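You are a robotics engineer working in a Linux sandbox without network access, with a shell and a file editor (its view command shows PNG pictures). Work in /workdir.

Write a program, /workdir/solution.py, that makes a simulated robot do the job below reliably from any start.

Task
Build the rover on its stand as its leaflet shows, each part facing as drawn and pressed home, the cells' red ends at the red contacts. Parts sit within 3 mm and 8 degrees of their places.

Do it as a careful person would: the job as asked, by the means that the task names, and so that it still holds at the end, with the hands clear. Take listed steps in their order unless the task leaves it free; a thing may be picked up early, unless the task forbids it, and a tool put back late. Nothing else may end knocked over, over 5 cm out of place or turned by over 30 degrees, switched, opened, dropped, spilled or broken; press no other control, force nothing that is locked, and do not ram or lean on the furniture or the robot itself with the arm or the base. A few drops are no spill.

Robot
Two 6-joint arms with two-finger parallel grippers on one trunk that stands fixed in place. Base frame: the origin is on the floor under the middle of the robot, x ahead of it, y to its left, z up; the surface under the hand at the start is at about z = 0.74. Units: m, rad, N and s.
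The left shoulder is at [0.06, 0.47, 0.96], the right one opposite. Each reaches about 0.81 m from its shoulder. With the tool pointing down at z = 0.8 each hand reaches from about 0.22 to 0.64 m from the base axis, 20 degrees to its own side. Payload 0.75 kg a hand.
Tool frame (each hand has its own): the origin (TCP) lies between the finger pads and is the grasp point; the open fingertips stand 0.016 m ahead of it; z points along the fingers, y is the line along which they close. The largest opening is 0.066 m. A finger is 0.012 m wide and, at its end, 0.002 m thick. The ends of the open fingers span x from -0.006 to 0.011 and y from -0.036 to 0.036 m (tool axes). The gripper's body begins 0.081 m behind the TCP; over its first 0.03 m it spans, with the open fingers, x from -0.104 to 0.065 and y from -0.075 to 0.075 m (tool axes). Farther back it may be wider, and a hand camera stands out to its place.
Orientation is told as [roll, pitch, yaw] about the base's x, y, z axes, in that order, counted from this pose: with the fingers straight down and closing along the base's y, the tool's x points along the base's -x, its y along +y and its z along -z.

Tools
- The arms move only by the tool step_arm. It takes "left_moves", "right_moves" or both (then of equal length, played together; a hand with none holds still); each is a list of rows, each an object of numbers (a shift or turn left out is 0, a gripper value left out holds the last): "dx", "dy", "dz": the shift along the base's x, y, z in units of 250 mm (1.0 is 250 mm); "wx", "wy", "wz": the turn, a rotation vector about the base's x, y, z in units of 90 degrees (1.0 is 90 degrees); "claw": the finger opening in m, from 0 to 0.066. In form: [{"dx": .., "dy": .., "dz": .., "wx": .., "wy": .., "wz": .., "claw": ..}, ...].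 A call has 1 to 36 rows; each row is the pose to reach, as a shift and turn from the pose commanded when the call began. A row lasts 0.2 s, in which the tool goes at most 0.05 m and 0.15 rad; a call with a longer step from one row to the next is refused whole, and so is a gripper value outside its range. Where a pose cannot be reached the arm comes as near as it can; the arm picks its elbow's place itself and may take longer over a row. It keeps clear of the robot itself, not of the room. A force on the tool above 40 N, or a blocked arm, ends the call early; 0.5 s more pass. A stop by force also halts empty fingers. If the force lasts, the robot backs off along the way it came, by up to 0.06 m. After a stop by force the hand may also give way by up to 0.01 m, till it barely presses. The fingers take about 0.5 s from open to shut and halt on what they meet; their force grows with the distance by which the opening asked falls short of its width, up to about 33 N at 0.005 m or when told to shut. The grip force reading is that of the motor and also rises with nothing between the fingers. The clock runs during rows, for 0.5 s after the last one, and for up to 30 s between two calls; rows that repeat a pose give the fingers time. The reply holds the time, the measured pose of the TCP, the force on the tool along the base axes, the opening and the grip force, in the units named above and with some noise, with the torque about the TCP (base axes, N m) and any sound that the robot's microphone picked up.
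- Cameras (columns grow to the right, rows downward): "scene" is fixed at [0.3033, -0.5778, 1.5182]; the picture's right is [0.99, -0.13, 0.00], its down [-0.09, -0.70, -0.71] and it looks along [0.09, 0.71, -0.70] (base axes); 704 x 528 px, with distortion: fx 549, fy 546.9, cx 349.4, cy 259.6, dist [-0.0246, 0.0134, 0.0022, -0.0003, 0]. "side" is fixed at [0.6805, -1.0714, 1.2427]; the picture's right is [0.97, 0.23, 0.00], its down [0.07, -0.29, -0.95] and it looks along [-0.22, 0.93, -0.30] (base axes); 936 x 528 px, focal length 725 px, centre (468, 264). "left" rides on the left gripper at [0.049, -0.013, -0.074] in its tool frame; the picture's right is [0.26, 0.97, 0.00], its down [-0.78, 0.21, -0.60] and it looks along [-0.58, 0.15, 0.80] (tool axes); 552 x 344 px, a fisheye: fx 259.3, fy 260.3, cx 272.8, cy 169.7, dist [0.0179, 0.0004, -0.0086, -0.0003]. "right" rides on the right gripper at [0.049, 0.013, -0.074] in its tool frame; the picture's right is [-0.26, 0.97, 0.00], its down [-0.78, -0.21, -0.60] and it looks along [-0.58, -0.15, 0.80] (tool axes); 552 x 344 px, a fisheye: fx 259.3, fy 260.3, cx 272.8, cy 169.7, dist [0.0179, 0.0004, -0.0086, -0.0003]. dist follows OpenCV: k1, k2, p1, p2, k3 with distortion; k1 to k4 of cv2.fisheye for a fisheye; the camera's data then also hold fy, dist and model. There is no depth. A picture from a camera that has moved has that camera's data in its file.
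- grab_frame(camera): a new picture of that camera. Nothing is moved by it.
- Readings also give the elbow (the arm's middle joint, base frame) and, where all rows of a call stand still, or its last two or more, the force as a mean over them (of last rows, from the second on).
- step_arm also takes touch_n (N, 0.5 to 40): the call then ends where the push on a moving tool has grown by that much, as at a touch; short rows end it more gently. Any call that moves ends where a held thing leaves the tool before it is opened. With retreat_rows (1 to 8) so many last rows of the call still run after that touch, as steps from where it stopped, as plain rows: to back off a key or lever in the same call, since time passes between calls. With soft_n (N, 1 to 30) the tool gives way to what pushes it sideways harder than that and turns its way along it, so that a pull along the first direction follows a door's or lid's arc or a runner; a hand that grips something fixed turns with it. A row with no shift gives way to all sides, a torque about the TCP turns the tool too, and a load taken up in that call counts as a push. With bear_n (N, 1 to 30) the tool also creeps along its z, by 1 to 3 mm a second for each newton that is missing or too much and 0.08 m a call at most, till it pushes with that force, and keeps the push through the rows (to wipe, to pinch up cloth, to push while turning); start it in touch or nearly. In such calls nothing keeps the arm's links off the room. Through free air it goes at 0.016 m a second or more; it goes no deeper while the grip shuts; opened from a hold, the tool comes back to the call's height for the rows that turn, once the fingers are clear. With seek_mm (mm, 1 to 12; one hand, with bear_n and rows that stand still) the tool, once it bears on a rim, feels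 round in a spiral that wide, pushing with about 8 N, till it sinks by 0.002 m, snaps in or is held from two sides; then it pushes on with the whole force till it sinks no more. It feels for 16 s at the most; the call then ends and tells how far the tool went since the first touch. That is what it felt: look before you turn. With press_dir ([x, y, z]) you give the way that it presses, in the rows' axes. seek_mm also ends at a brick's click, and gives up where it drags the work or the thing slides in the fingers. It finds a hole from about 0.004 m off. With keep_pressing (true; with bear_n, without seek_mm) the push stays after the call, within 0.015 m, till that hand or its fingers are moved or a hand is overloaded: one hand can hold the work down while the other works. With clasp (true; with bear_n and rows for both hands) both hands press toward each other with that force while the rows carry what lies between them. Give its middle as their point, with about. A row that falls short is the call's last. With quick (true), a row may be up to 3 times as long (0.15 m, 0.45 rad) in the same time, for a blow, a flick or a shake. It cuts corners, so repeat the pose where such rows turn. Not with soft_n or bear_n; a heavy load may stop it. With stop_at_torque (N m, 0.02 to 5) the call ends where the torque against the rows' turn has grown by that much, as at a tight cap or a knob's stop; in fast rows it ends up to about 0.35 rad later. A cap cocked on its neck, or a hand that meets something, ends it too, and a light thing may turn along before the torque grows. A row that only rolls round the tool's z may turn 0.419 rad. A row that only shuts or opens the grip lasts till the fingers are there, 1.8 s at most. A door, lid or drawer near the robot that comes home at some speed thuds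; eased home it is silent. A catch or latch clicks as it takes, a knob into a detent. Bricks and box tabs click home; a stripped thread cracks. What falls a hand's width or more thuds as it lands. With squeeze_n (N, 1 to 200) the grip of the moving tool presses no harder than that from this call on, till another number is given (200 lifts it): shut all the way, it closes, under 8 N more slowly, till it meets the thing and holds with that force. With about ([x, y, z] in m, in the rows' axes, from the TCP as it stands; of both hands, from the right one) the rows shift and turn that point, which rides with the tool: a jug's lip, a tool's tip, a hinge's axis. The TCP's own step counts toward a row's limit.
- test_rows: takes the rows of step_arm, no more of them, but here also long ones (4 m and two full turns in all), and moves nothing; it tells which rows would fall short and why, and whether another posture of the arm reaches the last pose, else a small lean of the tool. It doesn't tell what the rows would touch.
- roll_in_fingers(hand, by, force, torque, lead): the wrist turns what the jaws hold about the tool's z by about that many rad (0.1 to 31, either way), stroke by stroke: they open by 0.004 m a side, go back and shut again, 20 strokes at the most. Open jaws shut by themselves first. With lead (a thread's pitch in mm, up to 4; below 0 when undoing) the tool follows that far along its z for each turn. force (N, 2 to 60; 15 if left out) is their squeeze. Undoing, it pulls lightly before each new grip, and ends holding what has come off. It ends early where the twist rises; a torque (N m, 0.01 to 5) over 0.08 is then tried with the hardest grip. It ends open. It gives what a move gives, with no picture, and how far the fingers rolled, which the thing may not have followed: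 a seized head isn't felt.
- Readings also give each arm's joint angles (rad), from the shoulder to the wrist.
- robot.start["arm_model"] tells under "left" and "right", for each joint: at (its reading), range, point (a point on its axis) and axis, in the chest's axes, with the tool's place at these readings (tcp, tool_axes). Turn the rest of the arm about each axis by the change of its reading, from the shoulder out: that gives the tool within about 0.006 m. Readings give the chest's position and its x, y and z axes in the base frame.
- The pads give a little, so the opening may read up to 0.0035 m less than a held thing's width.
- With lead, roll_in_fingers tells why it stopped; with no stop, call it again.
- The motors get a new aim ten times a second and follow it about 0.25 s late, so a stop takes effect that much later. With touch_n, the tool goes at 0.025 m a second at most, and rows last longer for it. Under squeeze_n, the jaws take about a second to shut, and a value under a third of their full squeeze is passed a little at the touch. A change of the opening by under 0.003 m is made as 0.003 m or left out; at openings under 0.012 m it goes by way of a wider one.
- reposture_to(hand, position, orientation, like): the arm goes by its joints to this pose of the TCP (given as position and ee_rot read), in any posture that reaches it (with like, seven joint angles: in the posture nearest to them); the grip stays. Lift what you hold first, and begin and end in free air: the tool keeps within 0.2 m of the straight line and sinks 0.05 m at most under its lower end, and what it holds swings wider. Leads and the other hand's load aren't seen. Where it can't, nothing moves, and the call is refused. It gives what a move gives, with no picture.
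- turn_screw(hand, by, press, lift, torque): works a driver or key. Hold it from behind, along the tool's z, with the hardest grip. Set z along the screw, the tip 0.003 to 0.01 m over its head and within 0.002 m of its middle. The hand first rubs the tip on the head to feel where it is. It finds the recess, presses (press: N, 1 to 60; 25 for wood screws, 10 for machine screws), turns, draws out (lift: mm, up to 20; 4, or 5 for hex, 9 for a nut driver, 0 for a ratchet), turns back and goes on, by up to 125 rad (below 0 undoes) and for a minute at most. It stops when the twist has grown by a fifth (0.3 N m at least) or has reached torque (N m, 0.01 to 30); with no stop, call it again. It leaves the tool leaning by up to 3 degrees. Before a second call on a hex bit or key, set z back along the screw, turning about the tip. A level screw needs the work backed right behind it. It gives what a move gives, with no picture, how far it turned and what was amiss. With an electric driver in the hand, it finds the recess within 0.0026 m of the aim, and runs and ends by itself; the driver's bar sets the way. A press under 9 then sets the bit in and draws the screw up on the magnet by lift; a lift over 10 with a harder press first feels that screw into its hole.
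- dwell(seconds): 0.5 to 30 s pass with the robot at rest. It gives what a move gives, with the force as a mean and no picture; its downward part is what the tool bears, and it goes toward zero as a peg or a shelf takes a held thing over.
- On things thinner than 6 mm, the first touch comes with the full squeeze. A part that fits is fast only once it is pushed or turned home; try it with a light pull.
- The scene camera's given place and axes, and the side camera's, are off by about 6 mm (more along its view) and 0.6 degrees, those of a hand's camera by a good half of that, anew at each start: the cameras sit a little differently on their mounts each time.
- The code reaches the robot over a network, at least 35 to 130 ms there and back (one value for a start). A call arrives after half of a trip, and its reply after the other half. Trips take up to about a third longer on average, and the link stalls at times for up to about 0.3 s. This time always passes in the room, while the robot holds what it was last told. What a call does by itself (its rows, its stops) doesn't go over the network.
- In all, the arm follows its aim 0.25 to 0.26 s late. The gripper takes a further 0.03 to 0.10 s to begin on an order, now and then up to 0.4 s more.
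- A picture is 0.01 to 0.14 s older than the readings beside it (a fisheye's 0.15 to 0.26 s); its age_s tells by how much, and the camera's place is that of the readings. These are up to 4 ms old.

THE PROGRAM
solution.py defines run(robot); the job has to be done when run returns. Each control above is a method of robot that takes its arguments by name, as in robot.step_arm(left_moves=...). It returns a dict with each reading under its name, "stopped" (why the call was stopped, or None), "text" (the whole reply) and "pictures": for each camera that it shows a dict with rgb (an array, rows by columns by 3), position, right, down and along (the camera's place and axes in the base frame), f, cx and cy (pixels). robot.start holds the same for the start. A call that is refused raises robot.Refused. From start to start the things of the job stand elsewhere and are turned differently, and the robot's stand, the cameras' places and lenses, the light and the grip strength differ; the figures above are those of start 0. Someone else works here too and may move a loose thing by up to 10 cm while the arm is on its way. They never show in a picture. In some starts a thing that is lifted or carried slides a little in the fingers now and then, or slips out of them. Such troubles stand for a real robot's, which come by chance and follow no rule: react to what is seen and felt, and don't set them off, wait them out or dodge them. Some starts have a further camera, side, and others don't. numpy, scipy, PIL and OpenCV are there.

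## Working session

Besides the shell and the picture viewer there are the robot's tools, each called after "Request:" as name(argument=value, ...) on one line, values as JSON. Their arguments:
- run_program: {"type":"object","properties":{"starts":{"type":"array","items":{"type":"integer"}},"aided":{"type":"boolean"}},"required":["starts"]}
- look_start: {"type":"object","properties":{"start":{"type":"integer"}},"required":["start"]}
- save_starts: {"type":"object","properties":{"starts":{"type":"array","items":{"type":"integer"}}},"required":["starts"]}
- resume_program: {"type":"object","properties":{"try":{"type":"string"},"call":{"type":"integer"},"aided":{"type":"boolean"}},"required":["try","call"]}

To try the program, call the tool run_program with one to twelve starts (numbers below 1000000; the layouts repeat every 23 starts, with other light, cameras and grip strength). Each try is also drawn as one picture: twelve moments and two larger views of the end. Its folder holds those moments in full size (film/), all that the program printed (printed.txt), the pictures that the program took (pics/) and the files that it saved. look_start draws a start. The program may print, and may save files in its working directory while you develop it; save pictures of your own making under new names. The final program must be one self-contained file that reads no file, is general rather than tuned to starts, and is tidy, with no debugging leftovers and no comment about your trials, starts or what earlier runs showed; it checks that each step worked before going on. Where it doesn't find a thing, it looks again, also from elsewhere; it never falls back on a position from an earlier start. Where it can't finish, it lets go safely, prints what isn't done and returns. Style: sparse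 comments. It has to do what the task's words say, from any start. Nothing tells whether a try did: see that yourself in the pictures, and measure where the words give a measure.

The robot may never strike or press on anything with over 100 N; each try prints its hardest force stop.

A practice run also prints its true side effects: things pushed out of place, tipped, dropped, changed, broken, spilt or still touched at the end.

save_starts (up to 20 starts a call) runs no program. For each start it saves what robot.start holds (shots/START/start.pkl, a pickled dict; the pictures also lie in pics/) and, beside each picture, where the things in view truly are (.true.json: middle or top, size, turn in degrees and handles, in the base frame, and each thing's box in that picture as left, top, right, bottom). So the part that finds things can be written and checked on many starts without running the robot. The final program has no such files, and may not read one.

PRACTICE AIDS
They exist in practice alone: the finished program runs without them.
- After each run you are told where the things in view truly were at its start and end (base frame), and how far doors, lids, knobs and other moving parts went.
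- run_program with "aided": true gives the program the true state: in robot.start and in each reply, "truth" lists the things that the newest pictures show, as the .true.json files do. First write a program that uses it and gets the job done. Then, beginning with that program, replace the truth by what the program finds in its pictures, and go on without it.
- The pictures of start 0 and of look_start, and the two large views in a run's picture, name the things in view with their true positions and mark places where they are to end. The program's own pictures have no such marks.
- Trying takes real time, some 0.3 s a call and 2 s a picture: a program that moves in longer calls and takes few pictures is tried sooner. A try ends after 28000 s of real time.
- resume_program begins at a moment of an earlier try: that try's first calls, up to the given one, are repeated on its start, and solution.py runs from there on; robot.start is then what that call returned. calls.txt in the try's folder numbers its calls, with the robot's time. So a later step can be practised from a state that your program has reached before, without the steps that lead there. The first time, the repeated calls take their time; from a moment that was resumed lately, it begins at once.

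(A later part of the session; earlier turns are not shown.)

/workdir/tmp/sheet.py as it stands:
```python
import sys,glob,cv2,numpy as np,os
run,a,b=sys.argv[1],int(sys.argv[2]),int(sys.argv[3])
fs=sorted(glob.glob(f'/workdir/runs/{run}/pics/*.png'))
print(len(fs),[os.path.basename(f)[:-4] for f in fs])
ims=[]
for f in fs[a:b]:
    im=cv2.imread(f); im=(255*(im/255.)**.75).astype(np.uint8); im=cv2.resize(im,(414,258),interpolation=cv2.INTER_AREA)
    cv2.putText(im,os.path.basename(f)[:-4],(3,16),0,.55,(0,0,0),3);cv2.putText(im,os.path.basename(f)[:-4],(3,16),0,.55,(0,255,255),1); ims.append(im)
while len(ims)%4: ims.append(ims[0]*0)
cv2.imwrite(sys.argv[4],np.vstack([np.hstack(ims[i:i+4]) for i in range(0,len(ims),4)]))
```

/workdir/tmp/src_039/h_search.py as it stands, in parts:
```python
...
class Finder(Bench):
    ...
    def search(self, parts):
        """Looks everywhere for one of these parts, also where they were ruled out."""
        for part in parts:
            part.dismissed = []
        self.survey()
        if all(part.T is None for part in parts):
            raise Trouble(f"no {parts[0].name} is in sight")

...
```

View /workdir/tmp/a.png

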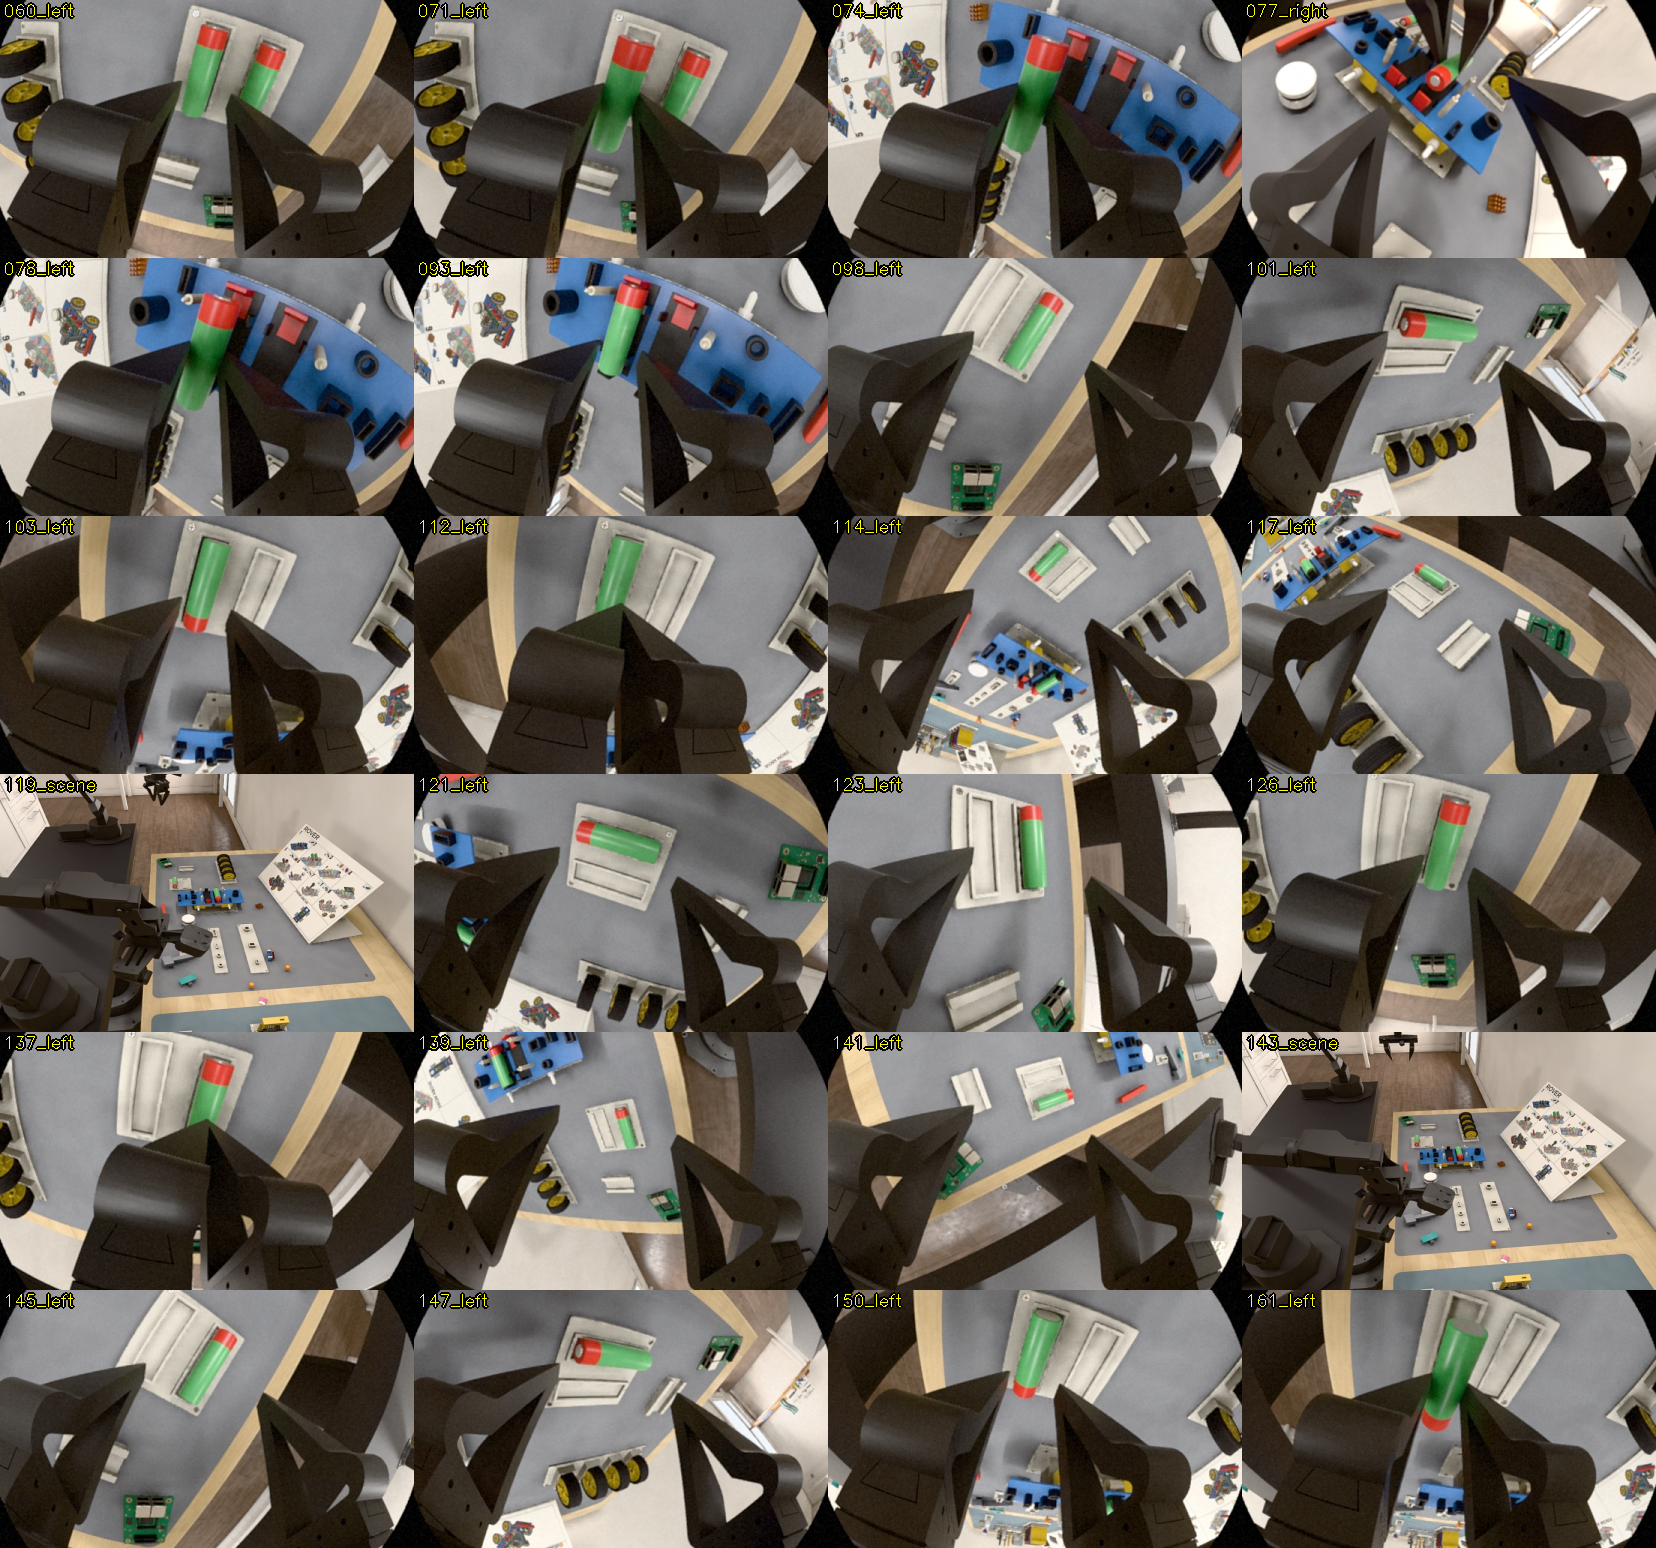

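View /workdir/tmp/b.png

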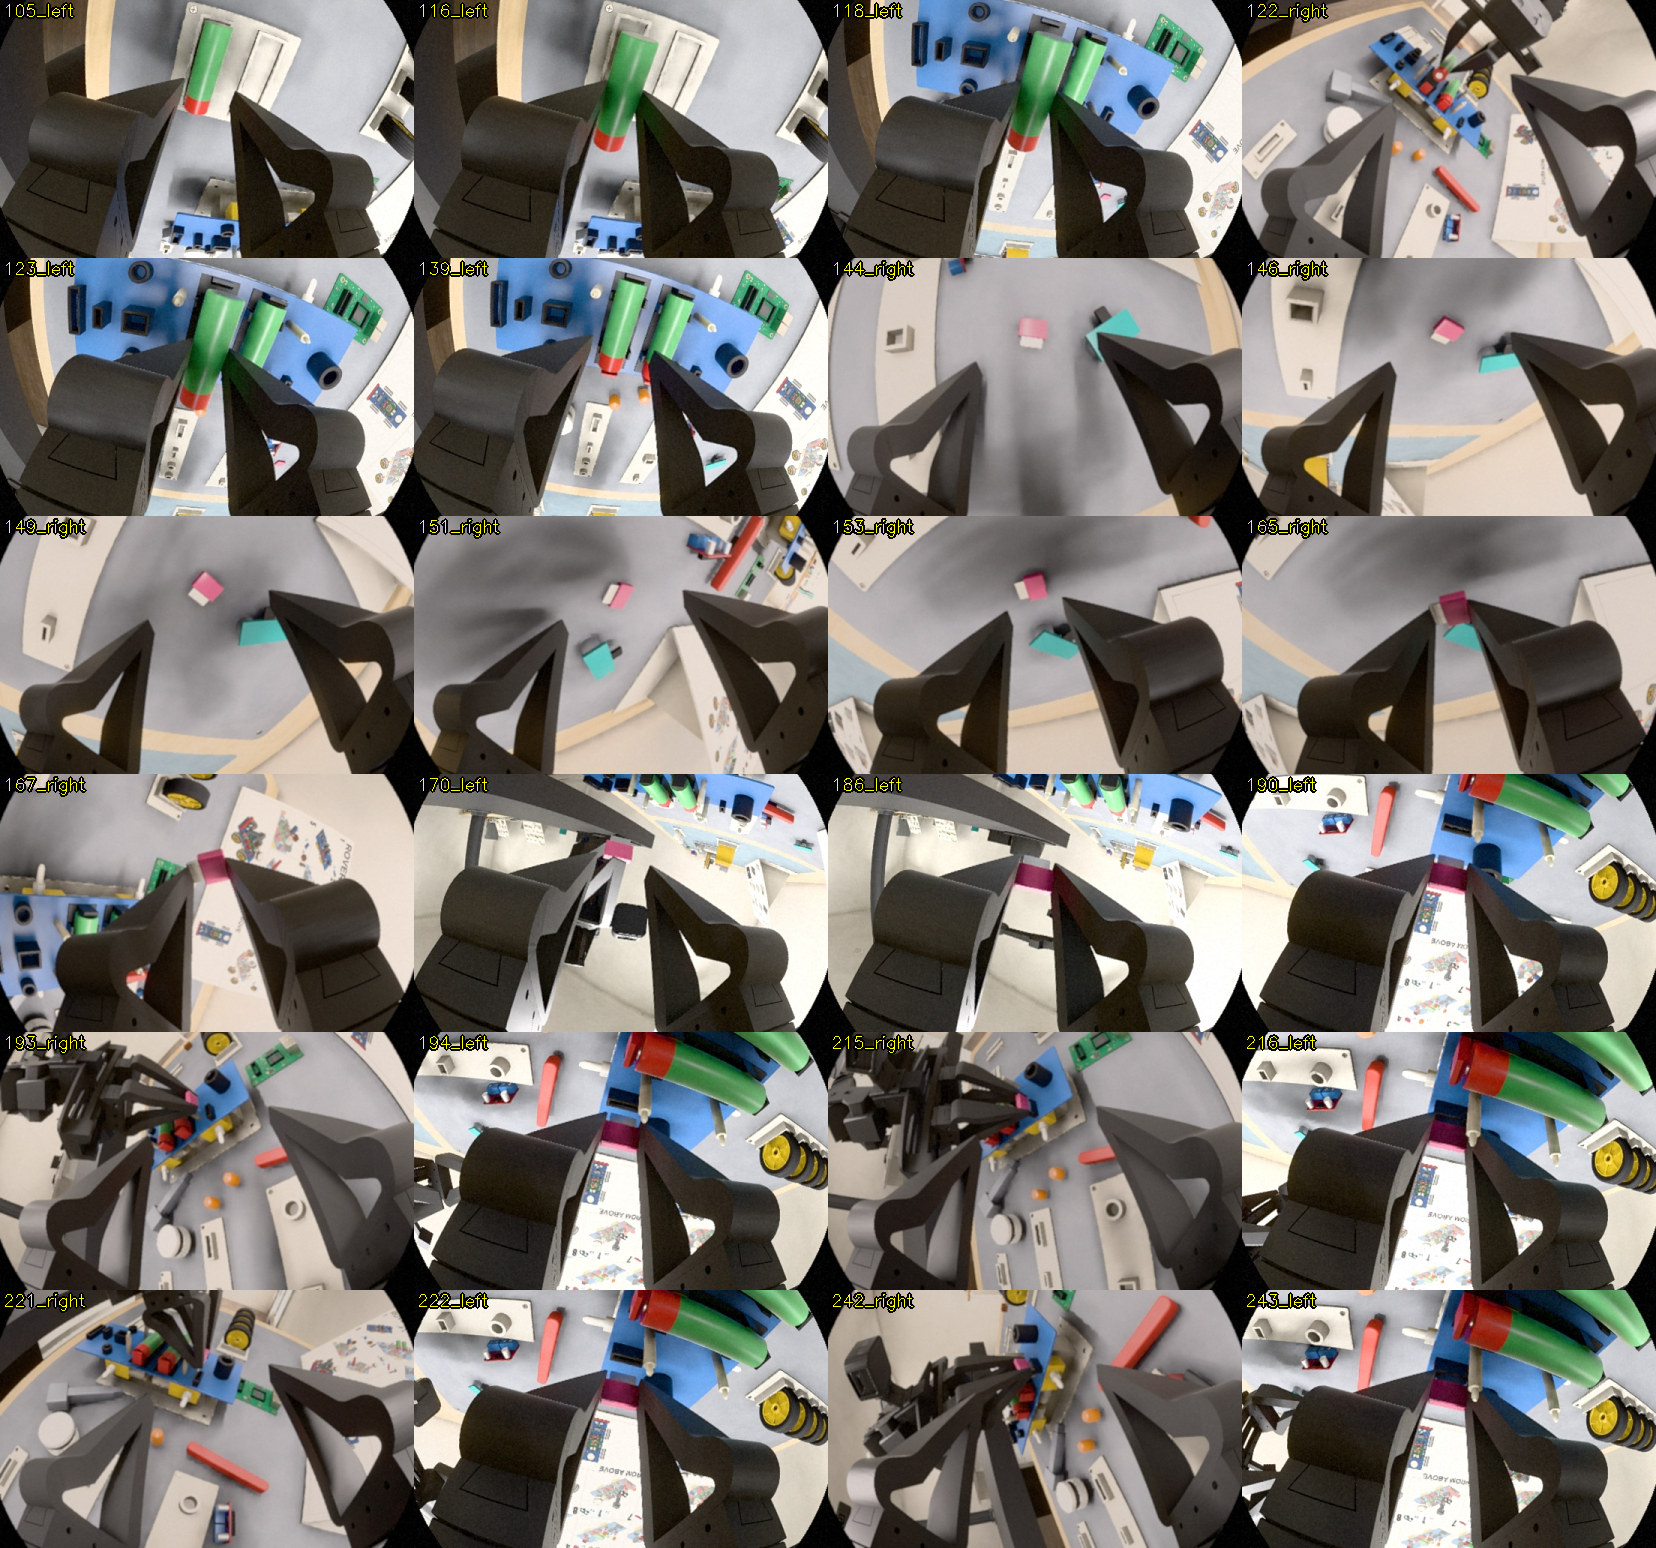

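```bash
cd /workdir; python tmp/sheet.py 039_start229 47 63 tmp/a.png >/dev/null; python tmp/sheet.py 039_start238 55 79 tmp/b.png >/dev/null;  awk '{printf "%s:%s%s ", $1,$2,($4=="grab_frame"?"P":"")}' runs/039_start238/calls.txt | tr ' ' '\n' | sed -n 160,260p | tr '\n' ' '; grep -l "cell has slipped\|get round the cell\|cell isn't between" runs/0[23]*/dbg.txt | wc -l; ls runs/0[23]*/dbg.txt | wc -l; grep -h -B3 "cell has slipped\|get round the cell\|cell isn't between" runs/0[23]*/dbg.txt | cut -c1-150 | grep -v "~" | tail -70
```

```text
160:284.3P 161:286.3 162:289.7 163:289.7P 164:290.2P 165:291.9 166:292.9 167:293.9 168:294.9 169:295.8 170:297.2 171:301.0 172:309.8 173:311.1 174:312.5 175:313.9 176:315.3 177:319.1 178:320.4 179:324.2 180:325.6 181:327.0 182:328.7 183:328.8P 184:329.3P 185:331.6 186:333.0 187:336.0 188:336.1P 189:336.5P 190:338.2 191:339.1 192:340.2 193:341.2 194:342.2 195:343.2 196:344.6 197:348.3 198:349.7 199:351.1 200:352.5 201:353.8 202:357.6 203:359.0 204:362.8 205:364.1 206:365.5 207:369.3 208:369.4P 209:369.8P 210:371.9 211:373.7 212:373.8P 213:378.0 214:381.0 215:381.1P 216:385.6 217:385.7P 218:390.2 219:390.3P 220:392.6 221:392.7P 222:394.4 223:395.4 224:396.4 225:397.8 226:399.1 227:400.5 228:402.1 229:403.7 230:403.8P 231:407.5 232:407.5P 233:412.1 234:412.2P 235:417.8 236:419.4 237:419.4P 238:422.8 239:422.9P 240:426.8 241:426.9P 242:430.3 243:430.3P 244:434.5 245:434.5P 246:437.2 247:437.3P 248:440.4 249:440.5P 250:443.1 251:443.1P 252:446.2 253:446.2P 254:451.5 255:453.5 256:453.6P 257:456.4 258:456.5P 259:458.7 260:458.8P 3
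82
 229 c122 p42 !! the arm was stopped on its way
 229 c123 p43 grip cell -0.25 gap 0.0 [-6.4 -0.  -1.6  1.8 61.7  2.9] 
 229 c123 p43 !! the cell has slipped out
--
 182 c100 p30 closed cell [1.5 1.4] gap 16.9 of 18.0 33.2
 184 c102 p31 grip cell 0.63 gap 0.0 [ 2.8 -0.4 21.4 -1.7 -2.4 -0.6] 
 184 c102 p31 !! the cell has slipped out
--
 109 c45 p19 examine cell [1.5 1.5 1.5] [np.float64(0.9486294288468887)] (np.float64(1.6669478725646771), np.float64(0.07295162770509268))
 109 c45 p19 lies cell 195.4 0.8 0
 114 c46 p19 pick cell right cost 3.4 (0, 0) 18.0 [ 0.3 -0.  -1. ] [-0.9 -4.  12.5] sunk 1.0 
 126 c53 p20 !! the fingers can't get round the cell
--
 151 c73 p23 closed cell [-1.7  0.2] gap 17.1 of 18.0 30.9
 152 c75 p24 grip cell 0.73 gap 0.0 [11.1  1.2 18.4  1.3 -4.5  0.6] 
 152 c75 p24 !! the cell has slipped out
```

View /workdir/tmp/a.png

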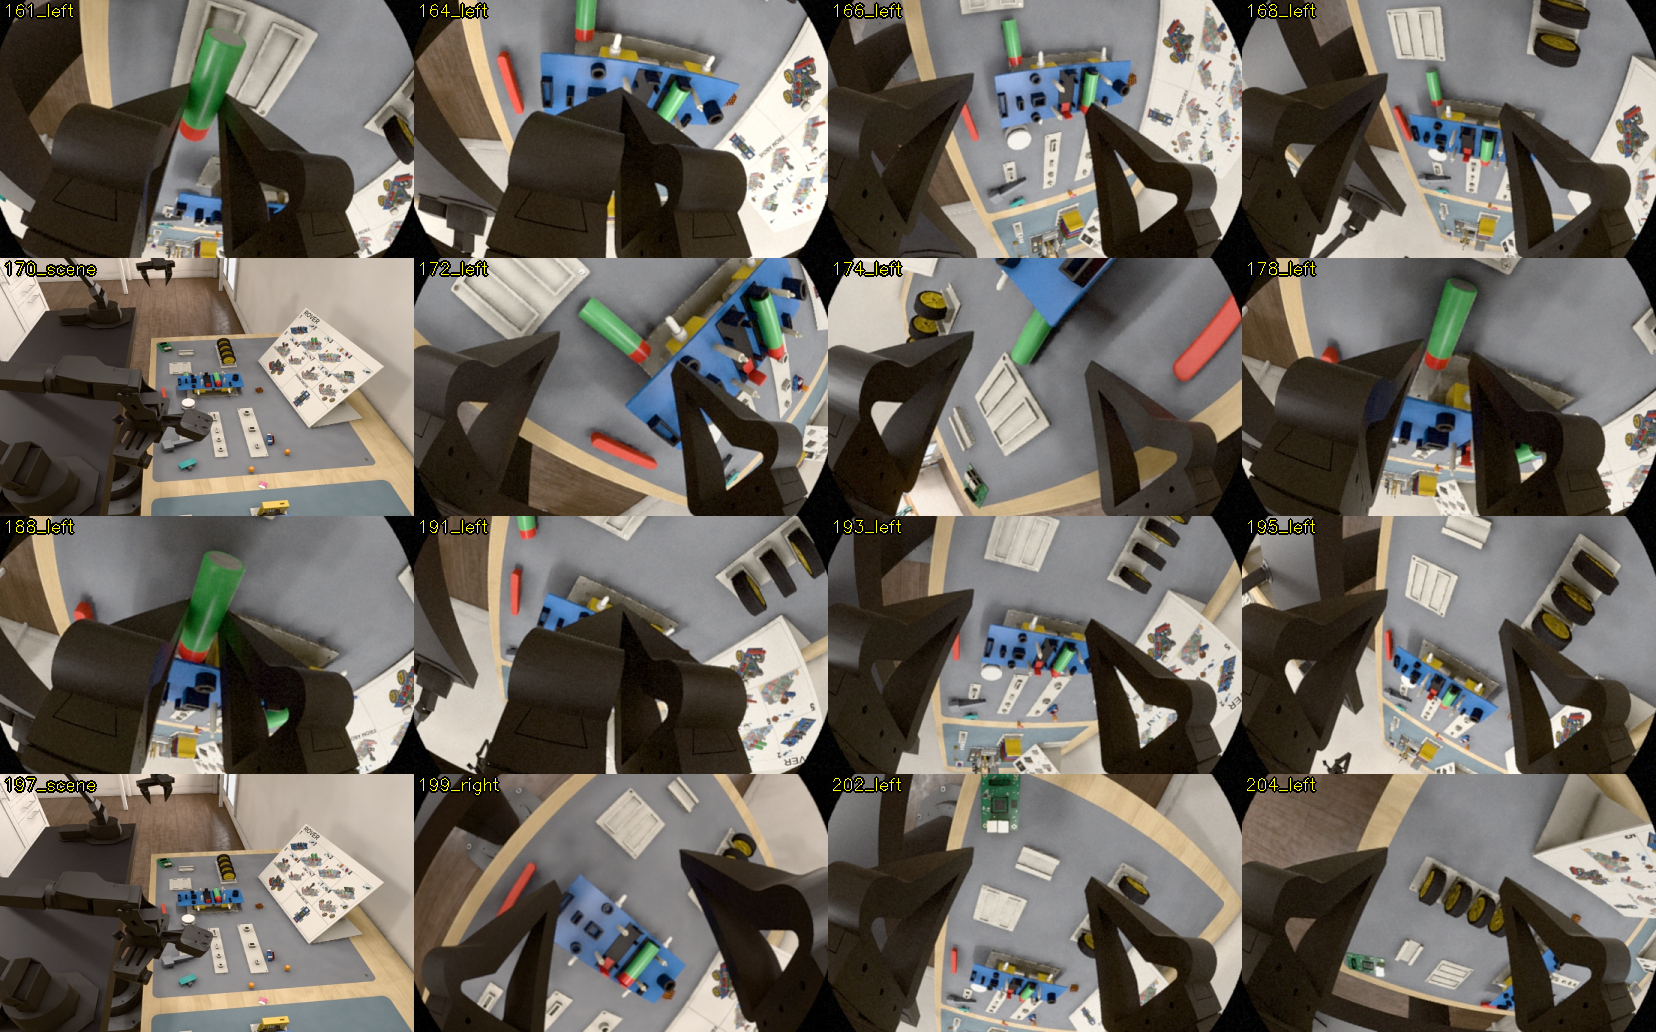

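View /workdir/tmp/b.png

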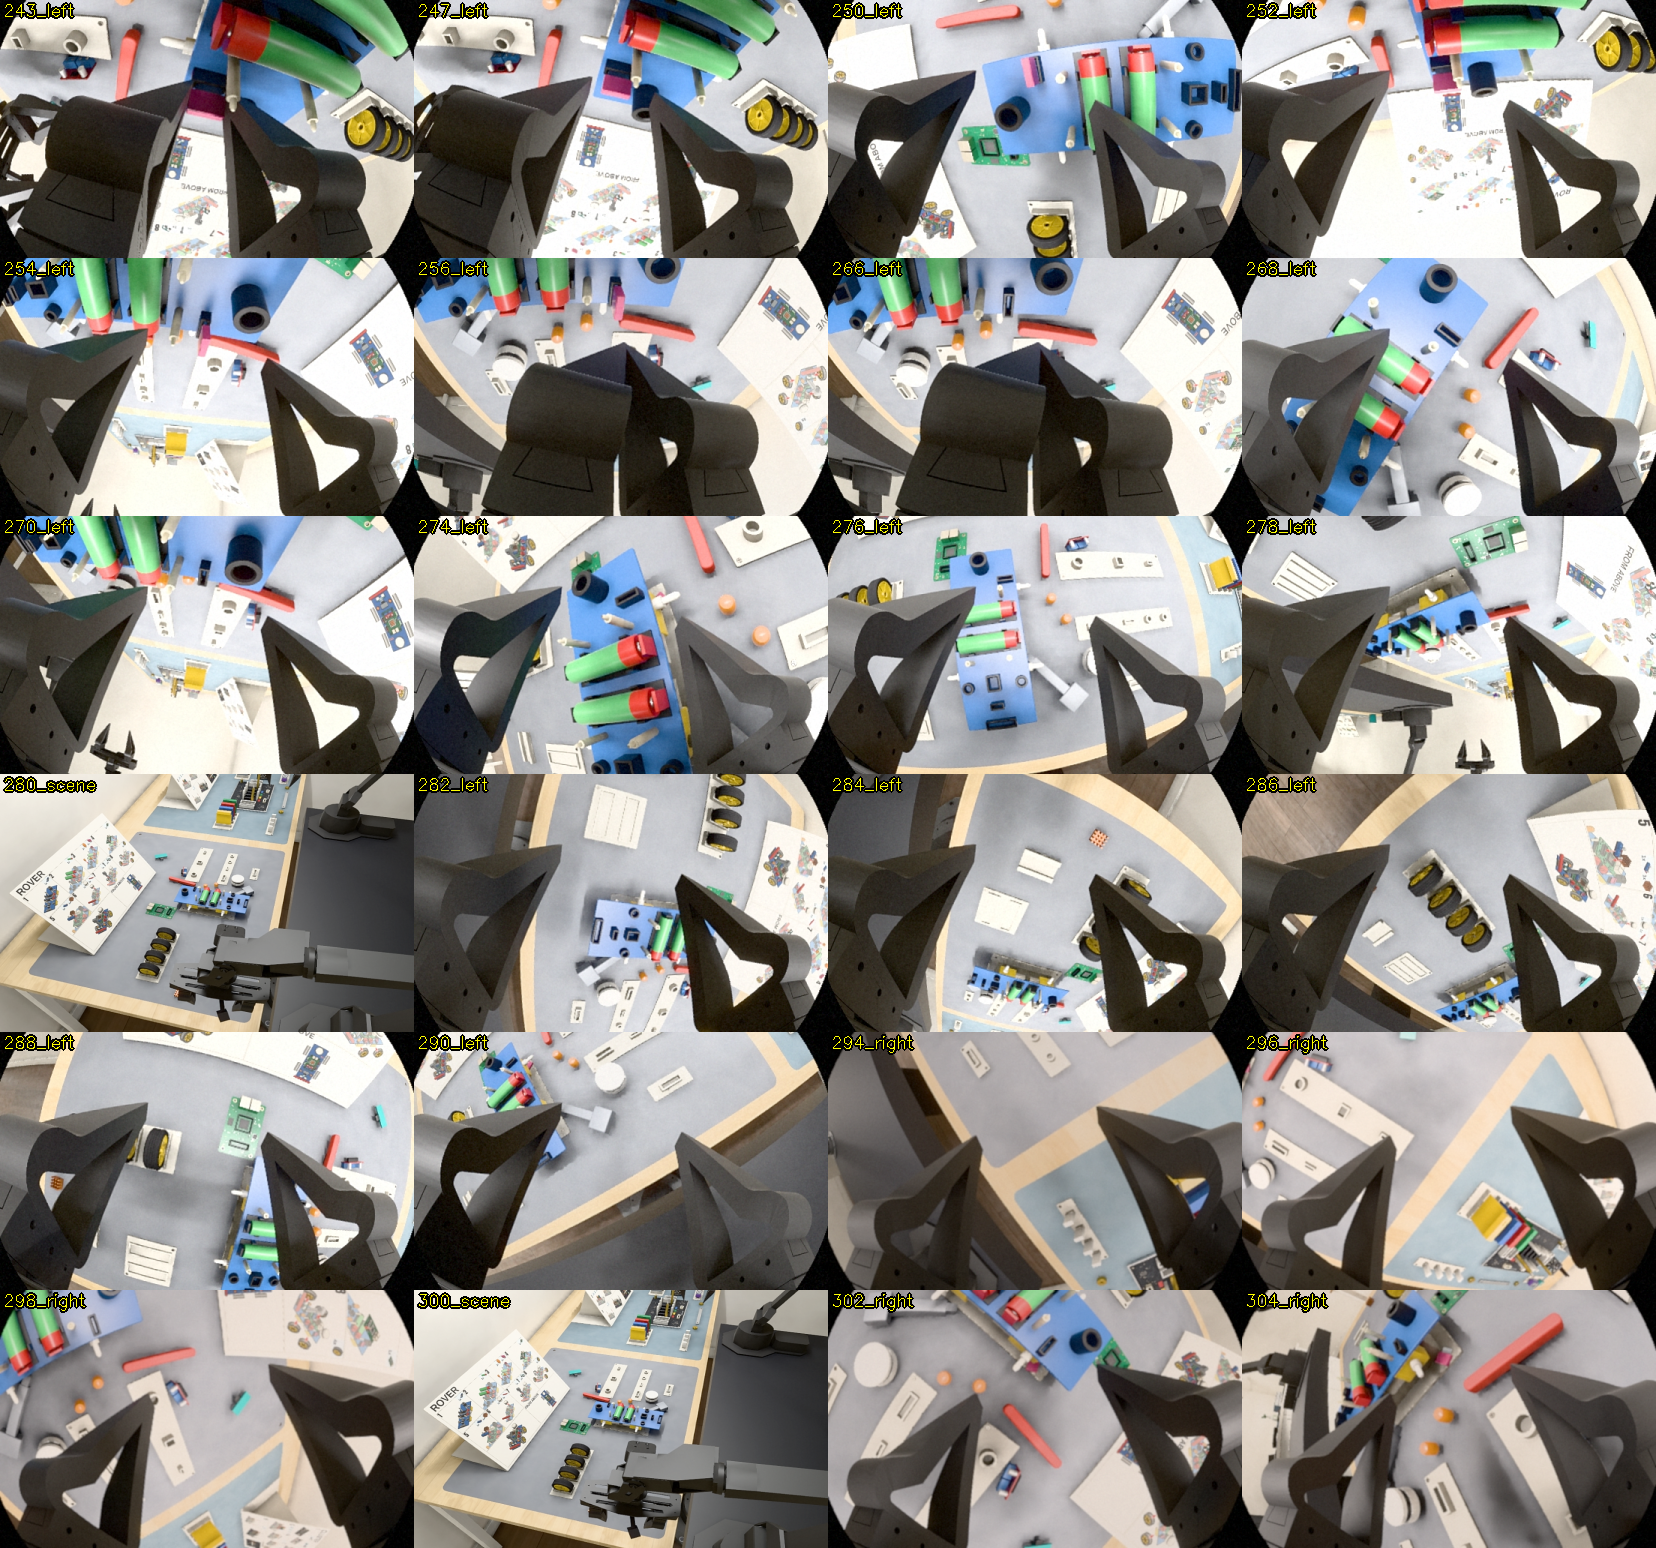

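```bash
cd /workdir; grep -n "^PAD\|PAD\b.*=.*array\|PAD, .* = " src/*.py | head; cat > tmp/cs.py <<'E'
import glob,re,numpy as np
rows=[]
for f in sorted(glob.glob('runs/02[5-9]*/dbg.txt')+glob.glob('runs/03*/dbg.txt')):
    L=open(f).read().splitlines()
    for i,l in enumerate(L):
        m=re.search(r'pick cell (\w+) cost (\S+) \(0, 0\) 18.0 \[(.*?)\] \[(.*?)\] sunk (\S+)',l)
        if not m: continue
        z=np.array(m[3].split(),float); p=np.array(m[4].split(),float); e=g=None; slip=False; gap=0
        for k in L[i+1:i+14]:
            if 'pick ' in k or 'peck' in k: break
            c=re.search(r'closed cell \[(.*?)\] gap (\S+)',k)
            if c and e is None: e=np.array(c[1].split(),float); gap=float(c[2])
            c=re.search(r'grip cell (\S+) gap (\S+) \[(.*?)\]',k)
            if c and g is None: g=np.array(c[3].split(),float)
            slip|='slipped' in k
        if e is None: continue
        back=-(p-(0,0,9))[[0,2]]@z[[0,2]]/np.linalg.norm(z[[0,2]])
        rows.append((back,e[1],g[2] if g is not None else 0,gap,z[1],float(m[5]),slip))
        if slip: print(f,l[:110],e,gap)
A=np.array(rows,float); np.set_printoptions(precision=2,suppress=True)
print(len(A)); print('back ez gz gap zy sunk')
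for q in (0,5,25,50,75,95,100): print(q,np.percentile(A[:,:6],q,axis=0))
print(np.unique(A[:,0].round(0),return_counts=True)); print(A[A[:,6]>0])
d=A[:,0]-A[:,1]+np.where(A[:,6]>0,0,A[:,2]); print(np.sort(d).round(1))
E
python tmp/cs.py; grep -h "unsnapped fuse\|pressed home fuse\|peck fuse [12]" runs/02[5-9]*/dbg.txt runs/03*/dbg.txt | cut -c1-100; echo; grep -h "unsnapped" runs/02[5-9]*/dbg.txt runs/03*/dbg.txt | cut -c1-90 | sort -k5,5 | head -70; sed -n '/^def cell/,/^def [a-z]*(/p;/^def fuse/,/^def [a-z]*(/p' src/c_models.py
```

```text
src/b_kin.py:6:PAD = np.array([1.8, 0, 11.0])
runs/025_start71/dbg.txt  211 c109 p40 pick cell left cost 1.9 (0, 0) 18.0 [-1.   0.  -0.3] [ 3.5 -0.   9.9] sunk 1.5  [-0.4 -0.1] 16.9
runs/028_start121/dbg.txt  168 c90 p29 pick cell right cost 1.7 (0, 0) 18.0 [-1.  0. -0.] [ 3.6 -0.   9. ] sunk -0.9  [1.5 1.4] 16.9
runs/038_start227/dbg.txt  130 c57 p22 pick cell right cost 3.9 (0, 0) 18.0 [0.7 0.3 0.7] [-2.5 -0.9  6.5] sunk 0.4  [-1.7  0.2] 17.1
131
back ez gz gap zy sunk
0 [ 1.2 -1.  -1.9 16.6 -0.3 -3.4]
5 [ 3.44 -0.4  -0.5  16.8  -0.3  -1.55]
25 [ 3.58 -0.1  -0.2  16.8  -0.   -0.25]
50 [ 3.58  0.2   0.   16.9   0.    0.3 ]
75 [ 3.61  0.7   0.2  17.    0.    0.8 ]
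95 [ 3.61  1.5   0.6  17.05  0.3   1.35]
100 [ 3.61  2.5  21.4  17.2   0.3   2.2 ]
(array([1., 2., 3., 4.]), array([  1,   2,   8, 120]))
[[ 3.61 -0.1   0.2  16.9   0.    1.5   1.  ]
 [ 3.6   1.4  21.4  16.9   0.   -0.9   1.  ]
 [ 3.54  0.2  18.4  17.1   0.3   0.4   1.  ]]
[0.7 0.8 1.1 1.6 1.7 1.8 1.8 2.  2.1 2.1 2.2 2.2 2.2 2.3 2.4 2.4 2.4 2.4
 2.4 2.4 2.5 2.5 2.6 2.6 2.6 2.6 2.6 2.6 2.6 2.7 2.7 2.7 2.7 2.7 2.8 2.8
 2.8 2.9 2.9 2.9 3.  3.  3.  3.  3.  3.  3.  3.1 3.1 3.1 3.1 3.1 3.1 3.1
 3.2 3.2 3.2 3.2 3.2 3.3 3.3 3.3 3.3 3.3 3.3 3.3 3.3 3.3 3.3 3.3 3.3 3.3
 3.3 3.3 3.4 3.4 3.4 3.4 3.4 3.4 3.5 3.5 3.5 3.5 3.5 3.5 3.5 3.5 3.5 3.5
 3.6 3.6 3.6 3.6 3.6 3.6 3.6 3.6 3.6 3.6 3.6 3.6 3.6 3.6 3.7 3.7 3.7 3.7
 3.7 3.7 3.7 3.8 3.8 3.8 3.8 3.8 3.9 3.9 4.  4.  4.1 4.1 4.1 4.1 4.2 4.3
 4.3 4.3 4.3 4.4 4.7]
 450 c256 p79 unsnapped fuse [-5.8  5.5  4.7 -0.3 -5.8  0.4]
 468 c268 p85 peck fuse 1
 511 c291 p87 unsnapped fuse [-3.6 -1.2  5.8  1.4  2.5  2.3]
 524 c300 p91 peck fuse 2
 534 c307 p93 unsnapped fuse [-2.9 -7.5  7.2 -0.5  0.2  1.1]
 410 c246 p64 unsnapped fuse [-2.6  1.9  2.9  0.9  2.4 -0.1]
 415 c251 p66 peck fuse 1
 442 c271 p68 unsnapped fuse [ 3.2  2.1  2.8  0.6 -3.1  0.1]
 454 c282 p74 peck fuse 2
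 476 c294 p76 unsnapped fuse [ 0.5  0.2  5.2  0.7  2.3 -0.6]
 521 c324 p82 unsnapped fuse [ 5.4  3.8  0.9  0.5 -3.   0.4]
 527 c329 p84 peck fuse 1
 555 c345 p86 unsnapped fuse [3.6 8.1 3.3 0.2 2.2 0.6]
 562 c353 p90 peck fuse 2
 580 c364 p92 unsnapped fuse [ 4.2  3.3  3.   0.5 -0.3  2. ]
 484 c288 p72 unsnapped fuse [ 0.5  6.2  9.7  0.6 -6.9  0.7]
 495 c299 p78 peck fuse 1
 525 c317 p80 unsnapped fuse [-0.1  4.3  8.4  0.9 -9.7  1.3]
 540 c326 p84 peck fuse 2
 566 c344 p86 unsnapped fuse [ 5.8 -1.6  0.7  0.4 -8.4 -1.5]
 401 c231 p58 unsnapped fuse [-2.6  1.1  4.   1.5  1.2 -1.3]
 418 c243 p64 peck fuse 1
 454 c263 p66 unsnapped fuse [-2.2 -3.3  7.1 -0.2  0.6 -0.5]
 464 c269 p68 peck fuse 2
 492 c284 p70 unsnapped fuse [-2.6 -1.6  8.3  0.5 -0.6 -1.1]
 559 c321 p80 unsnapped fuse [-4.  -3.9  5.7  0.7  0.  -0.5]
 575 c328 p82 peck fuse 1
 598 c339 p84 unsnapped fuse [ 5.  -5.7  2.1 -0.  -0.3 -0.4]
 615 c346 p86 peck fuse 2
 657 c366 p88 unsnapped fuse [ 8.8  1.   5.4  1.7 -1.1 -1.3]
1101 c588 p127 unsnapped fuse [ 1.6 -2.6  1.2  1.2  0.9 -0.2]
1108 c593 p129 peck fuse 1
1138 c607 p131 unsnapped fuse [-2.8 -0.6  7.9 -0.1  0.   0.3]
1146 c612 p133 peck fuse 2
1172 c626 p135 unsnapped fuse [-3.1 -1.3  8.9  0.9 12.4 -1.4]
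1219 c659 p141 unsnapped fuse [ 2.2 -1.5  1.8  1.1 -5.1 -0.7]
1226 c664 p143 peck fuse 1
1266 c694 p145 unsnapped fuse [ 1.4 -0.4  0.7 -0.   5.1 -1.1]
1305 c721 p152 pressed home fuse True 1.5
 627 c354 p88 unsnapped fuse [-6.2  0.3  0.6  0.7  0.5 -1.8]

 925 c599 p141 unsnapped bumper [ 0.   0.7  2.2  0.5  1.  -1. ]
1699 c1065 p235 unsnapped bumper [-2.3 -2.7  8.7  0.2  2.8  0.5]
1784 c1113 p242 unsnapped bumper [-0.   1.2  6.2 11.6  0.9  0.4]
1854 c1156 p247 unsnapped bumper [-0.5 -4.7  1.1  6.8 -1.8  0.1]
1933 c1204 p254 unsnapped bumper [ -1.5  -7.8   7.6 -10.9  10.3  -1.6]
2006 c1251 p261 unsnapped bumper [ 0.8  1.2  4.5 -4.  -1.7  0.4]
 646 c379 p91 unsnapped computer [ 4.6 -2.5  5.3  0.1 -0.1 -0.8]
 748 c460 p104 unsnapped computer [ 0.4  0.1  1.5 -0.2  1.   1.1]
 855 c503 p122 unsnapped computer [-0.2 -0.1  1.4  0.5  1.9  0.8]
 922 c557 p133 unsnapped computer [-0.4  0.1  1.5  0.4  1.7  0.6]
 995 c573 p133 unsnapped computer [ 0.3 -0.5  2.5  0.2  1.8 -0.1]
1059 c587 p156 unsnapped computer [ 0.4 -0.5  2.2 -0.   1.7 -0.4]
 401 c231 p58 unsnapped fuse [-2.6  1.1  4.   1.5  1.2 -1.3]
 410 c246 p64 unsnapped fuse [-2.6  1.9  2.9  0.9  2.4 -0.1]
 442 c271 p68 unsnapped fuse [ 3.2  2.1  2.8  0.6 -3.1  0.1]
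 450 c256 p79 unsnapped fuse [-5.8  5.5  4.7 -0.3 -5.8  0.4]
 454 c263 p66 unsnapped fuse [-2.2 -3.3  7.1 -0.2  0.6 -0.5]
 476 c294 p76 unsnapped fuse [ 0.5  0.2  5.2  0.7  2.3 -0.6]
 484 c288 p72 unsnapped fuse [ 0.5  6.2  9.7  0.6 -6.9  0.7]
 492 c284 p70 unsnapped fuse [-2.6 -1.6  8.3  0.5 -0.6 -1.1]
 511 c291 p87 unsnapped fuse [-3.6 -1.2  5.8  1.4  2.5  2.3]
 521 c324 p82 unsnapped fuse [ 5.4  3.8  0.9  0.5 -3.   0.4]
 525 c317 p80 unsnapped fuse [-0.1  4.3  8.4  0.9 -9.7  1.3]
 534 c307 p93 unsnapped fuse [-2.9 -7.5  7.2 -0.5  0.2  1.1]
 555 c345 p86 unsnapped fuse [3.6 8.1 3.3 0.2 2.2 0.6]
 559 c321 p80 unsnapped fuse [-4.  -3.9  5.7  0.7  0.  -0.5]
 566 c344 p86 unsnapped fuse [ 5.8 -1.6  0.7  0.4 -8.4 -1.5]
 580 c364 p92 unsnapped fuse [ 4.2  3.3  3.   0.5 -0.3  2. ]
 598 c339 p84 unsnapped fuse [ 5.  -5.7  2.1 -0.  -0.3 -0.4]
 627 c354 p88 unsnapped fuse [-6.2  0.3  0.6  0.7  0.5 -1.8]
 657 c366 p88 unsnapped fuse [ 8.8  1.   5.4  1.7 -1.1 -1.3]
1101 c588 p127 unsnapped fuse [ 1.6 -2.6  1.2  1.2  0.9 -0.2]
1138 c607 p131 unsnapped fuse [-2.8 -0.6  7.9 -0.1  0.   0.3]
1172 c626 p135 unsnapped fuse [-3.1 -1.3  8.9  0.9 12.4 -1.4]
1219 c659 p141 unsnapped fuse [ 2.2 -1.5  1.8  1.1 -5.1 -0.7]
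1266 c694 p145 unsnapped fuse [ 1.4 -0.4  0.7 -0.   5.1 -1.1]
 576 c350 p89 unsnapped heat sink [-0.1 -0.5  1.7 -0.2  0.1 -0.1]
 725 c460 p119 unsnapped heat sink [ 0.2  0.3  4.4  0.1  0.4 -0.2]
 766 c457 p109 unsnapped heat sink [ 0.   0.5  5.1  0.7  0.1 -0.1]
 792 c497 p125 unsnapped heat sink [ 0.1  0.1  3.5 -0.5  2.5  0.5]
 843 c525 p129 unsnapped heat sink [ 0.7  0.8  2.1  0.4 -5.5 -0.2]
 402 c236 p61 unsnapped lamp [ 0.1  0.6  2.3  1.2  0.6 -0.2]
 420 c247 p70 unsnapped lamp [ 0.6 -0.9  1.8 -0.8 -0.6 -1.4]
 464 c276 p64 unsnapped lamp [ 0.1 -0.3  1.  -0.5  0.7 -0.2]
 466 c280 p66 unsnapped lamp [-0.3  0.1  4.3 -0.2 -0.4 -0.1]
 533 c313 p76 unsnapped lamp [ 0.4  0.1  1.8  0.4 -0.  -0.6]
 628 c370 p84 unsnapped lamp [ 0.3  0.7  1.2 -0.9 -1.   0.8]
 755 c442 p109 unsnapped lamp [ 2.1  6.5  7.9  2.1 10.   0.6]
 769 c488 p118 unsnapped lamp [ 0.5  0.8  2.1 -0.2  0.2  0.2]
 818 c460 p107 unsnapped lamp [ 0.6 -0.5  2.4 -0.4 -1.2 -1.7]
 897 c526 p119 unsnapped lamp [ 0.1  0.5  1.7  0.   0.7 -0.4]
1788 c1067 p277 unsnapped mast [ 2.3 -1.2 10.7  0.1 -1.   1.7]
 700 c430 p104 unsnapped motor board [-0.1  0.1  2.3  0.4 -1.  -0.4]
1071 c611 p139 unsnapped motor board [ 0.3 -0.1  1.6  0.3 -3.4 -0.3]
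1397 c849 p203 unsnapped wheel [-5.3 -2.3 -0.6 -0.2  0.5  1. ]
1443 c877 p207 unsnapped wheel [  0.  -13.6  -2.1   1.   -0.8   0.6]
1488 c903 p211 unsnapped wheel [ -0.3 -13.9  -1.9   1.5   0.4   0.2]
1548 c935 p217 unsnapped wheel [ -0.3 -13.7  -0.4  -1.1  -0.1   0.8]
1590 c960 p221 unsnapped wheel [  0.3 -13.6  -0.2   0.2   0.5   0.7]
1653 c990 p225 unsnapped wheel [ -1.2 -13.7  -0.6  -1.3  -0.1   1.4]
1768 c1054 p236 unsnapped wheel [  1.3 -14.6   1.6  -0.8  -0.2   0.6]
1814 c1078 p240 unsnapped wheel [ -0.6 -15.2  -0.3  -0.4  -0.6   0.5]
1860 c1102 p244 unsnapped wheel [ -0.7 -15.   -1.7  -0.4   0.1   1.3]
1910 c1127 p250 unsnapped wheel [  2.  -15.6  -0.6  -0.4  -0.2   0.4]
1953 c1148 p254 unsnapped wheel [  3.8 -16.1  -0.2  -0.5  -0.4   0. ]
1981 c1164 p258 unsnapped wheel [-5.  -7.5  2.2 -1.2 -0.3  0.7]
2091 c1222 p269 unsnapped wheel [  2.3 -14.5  -1.7   0.3  -2.1  -0.1]
2129 c1244 p273 unsnapped wheel [  6.6 -20.4  -1.3   0.6   0.1  -0.5]
2165 c1265 p277 unsnapped wheel [  6.7 -19.1  -0.5   0.5  -0.1  -0.5]
2239 c1302 p283 unsnapped wheel [  4.4 -18.4   1.6  -0.   -0.2   0.7]
def cell():
    return [rod("red", (0, 9.0), [(9.0, -32.5), (9.0, -20.00)], axis="y"),
            rod("lime", (0, 9.0), [(9.0, -20.00), (9.0, 32.5)], axis="y")]


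def lamp():
def fuse():
    return [box("silver", (0, 0), (0.8, 7.3), (0, 7.0)),
            box("pink", (0, 0), (2.5, 9.5), (7.0, 20.0))]


def computer():
```

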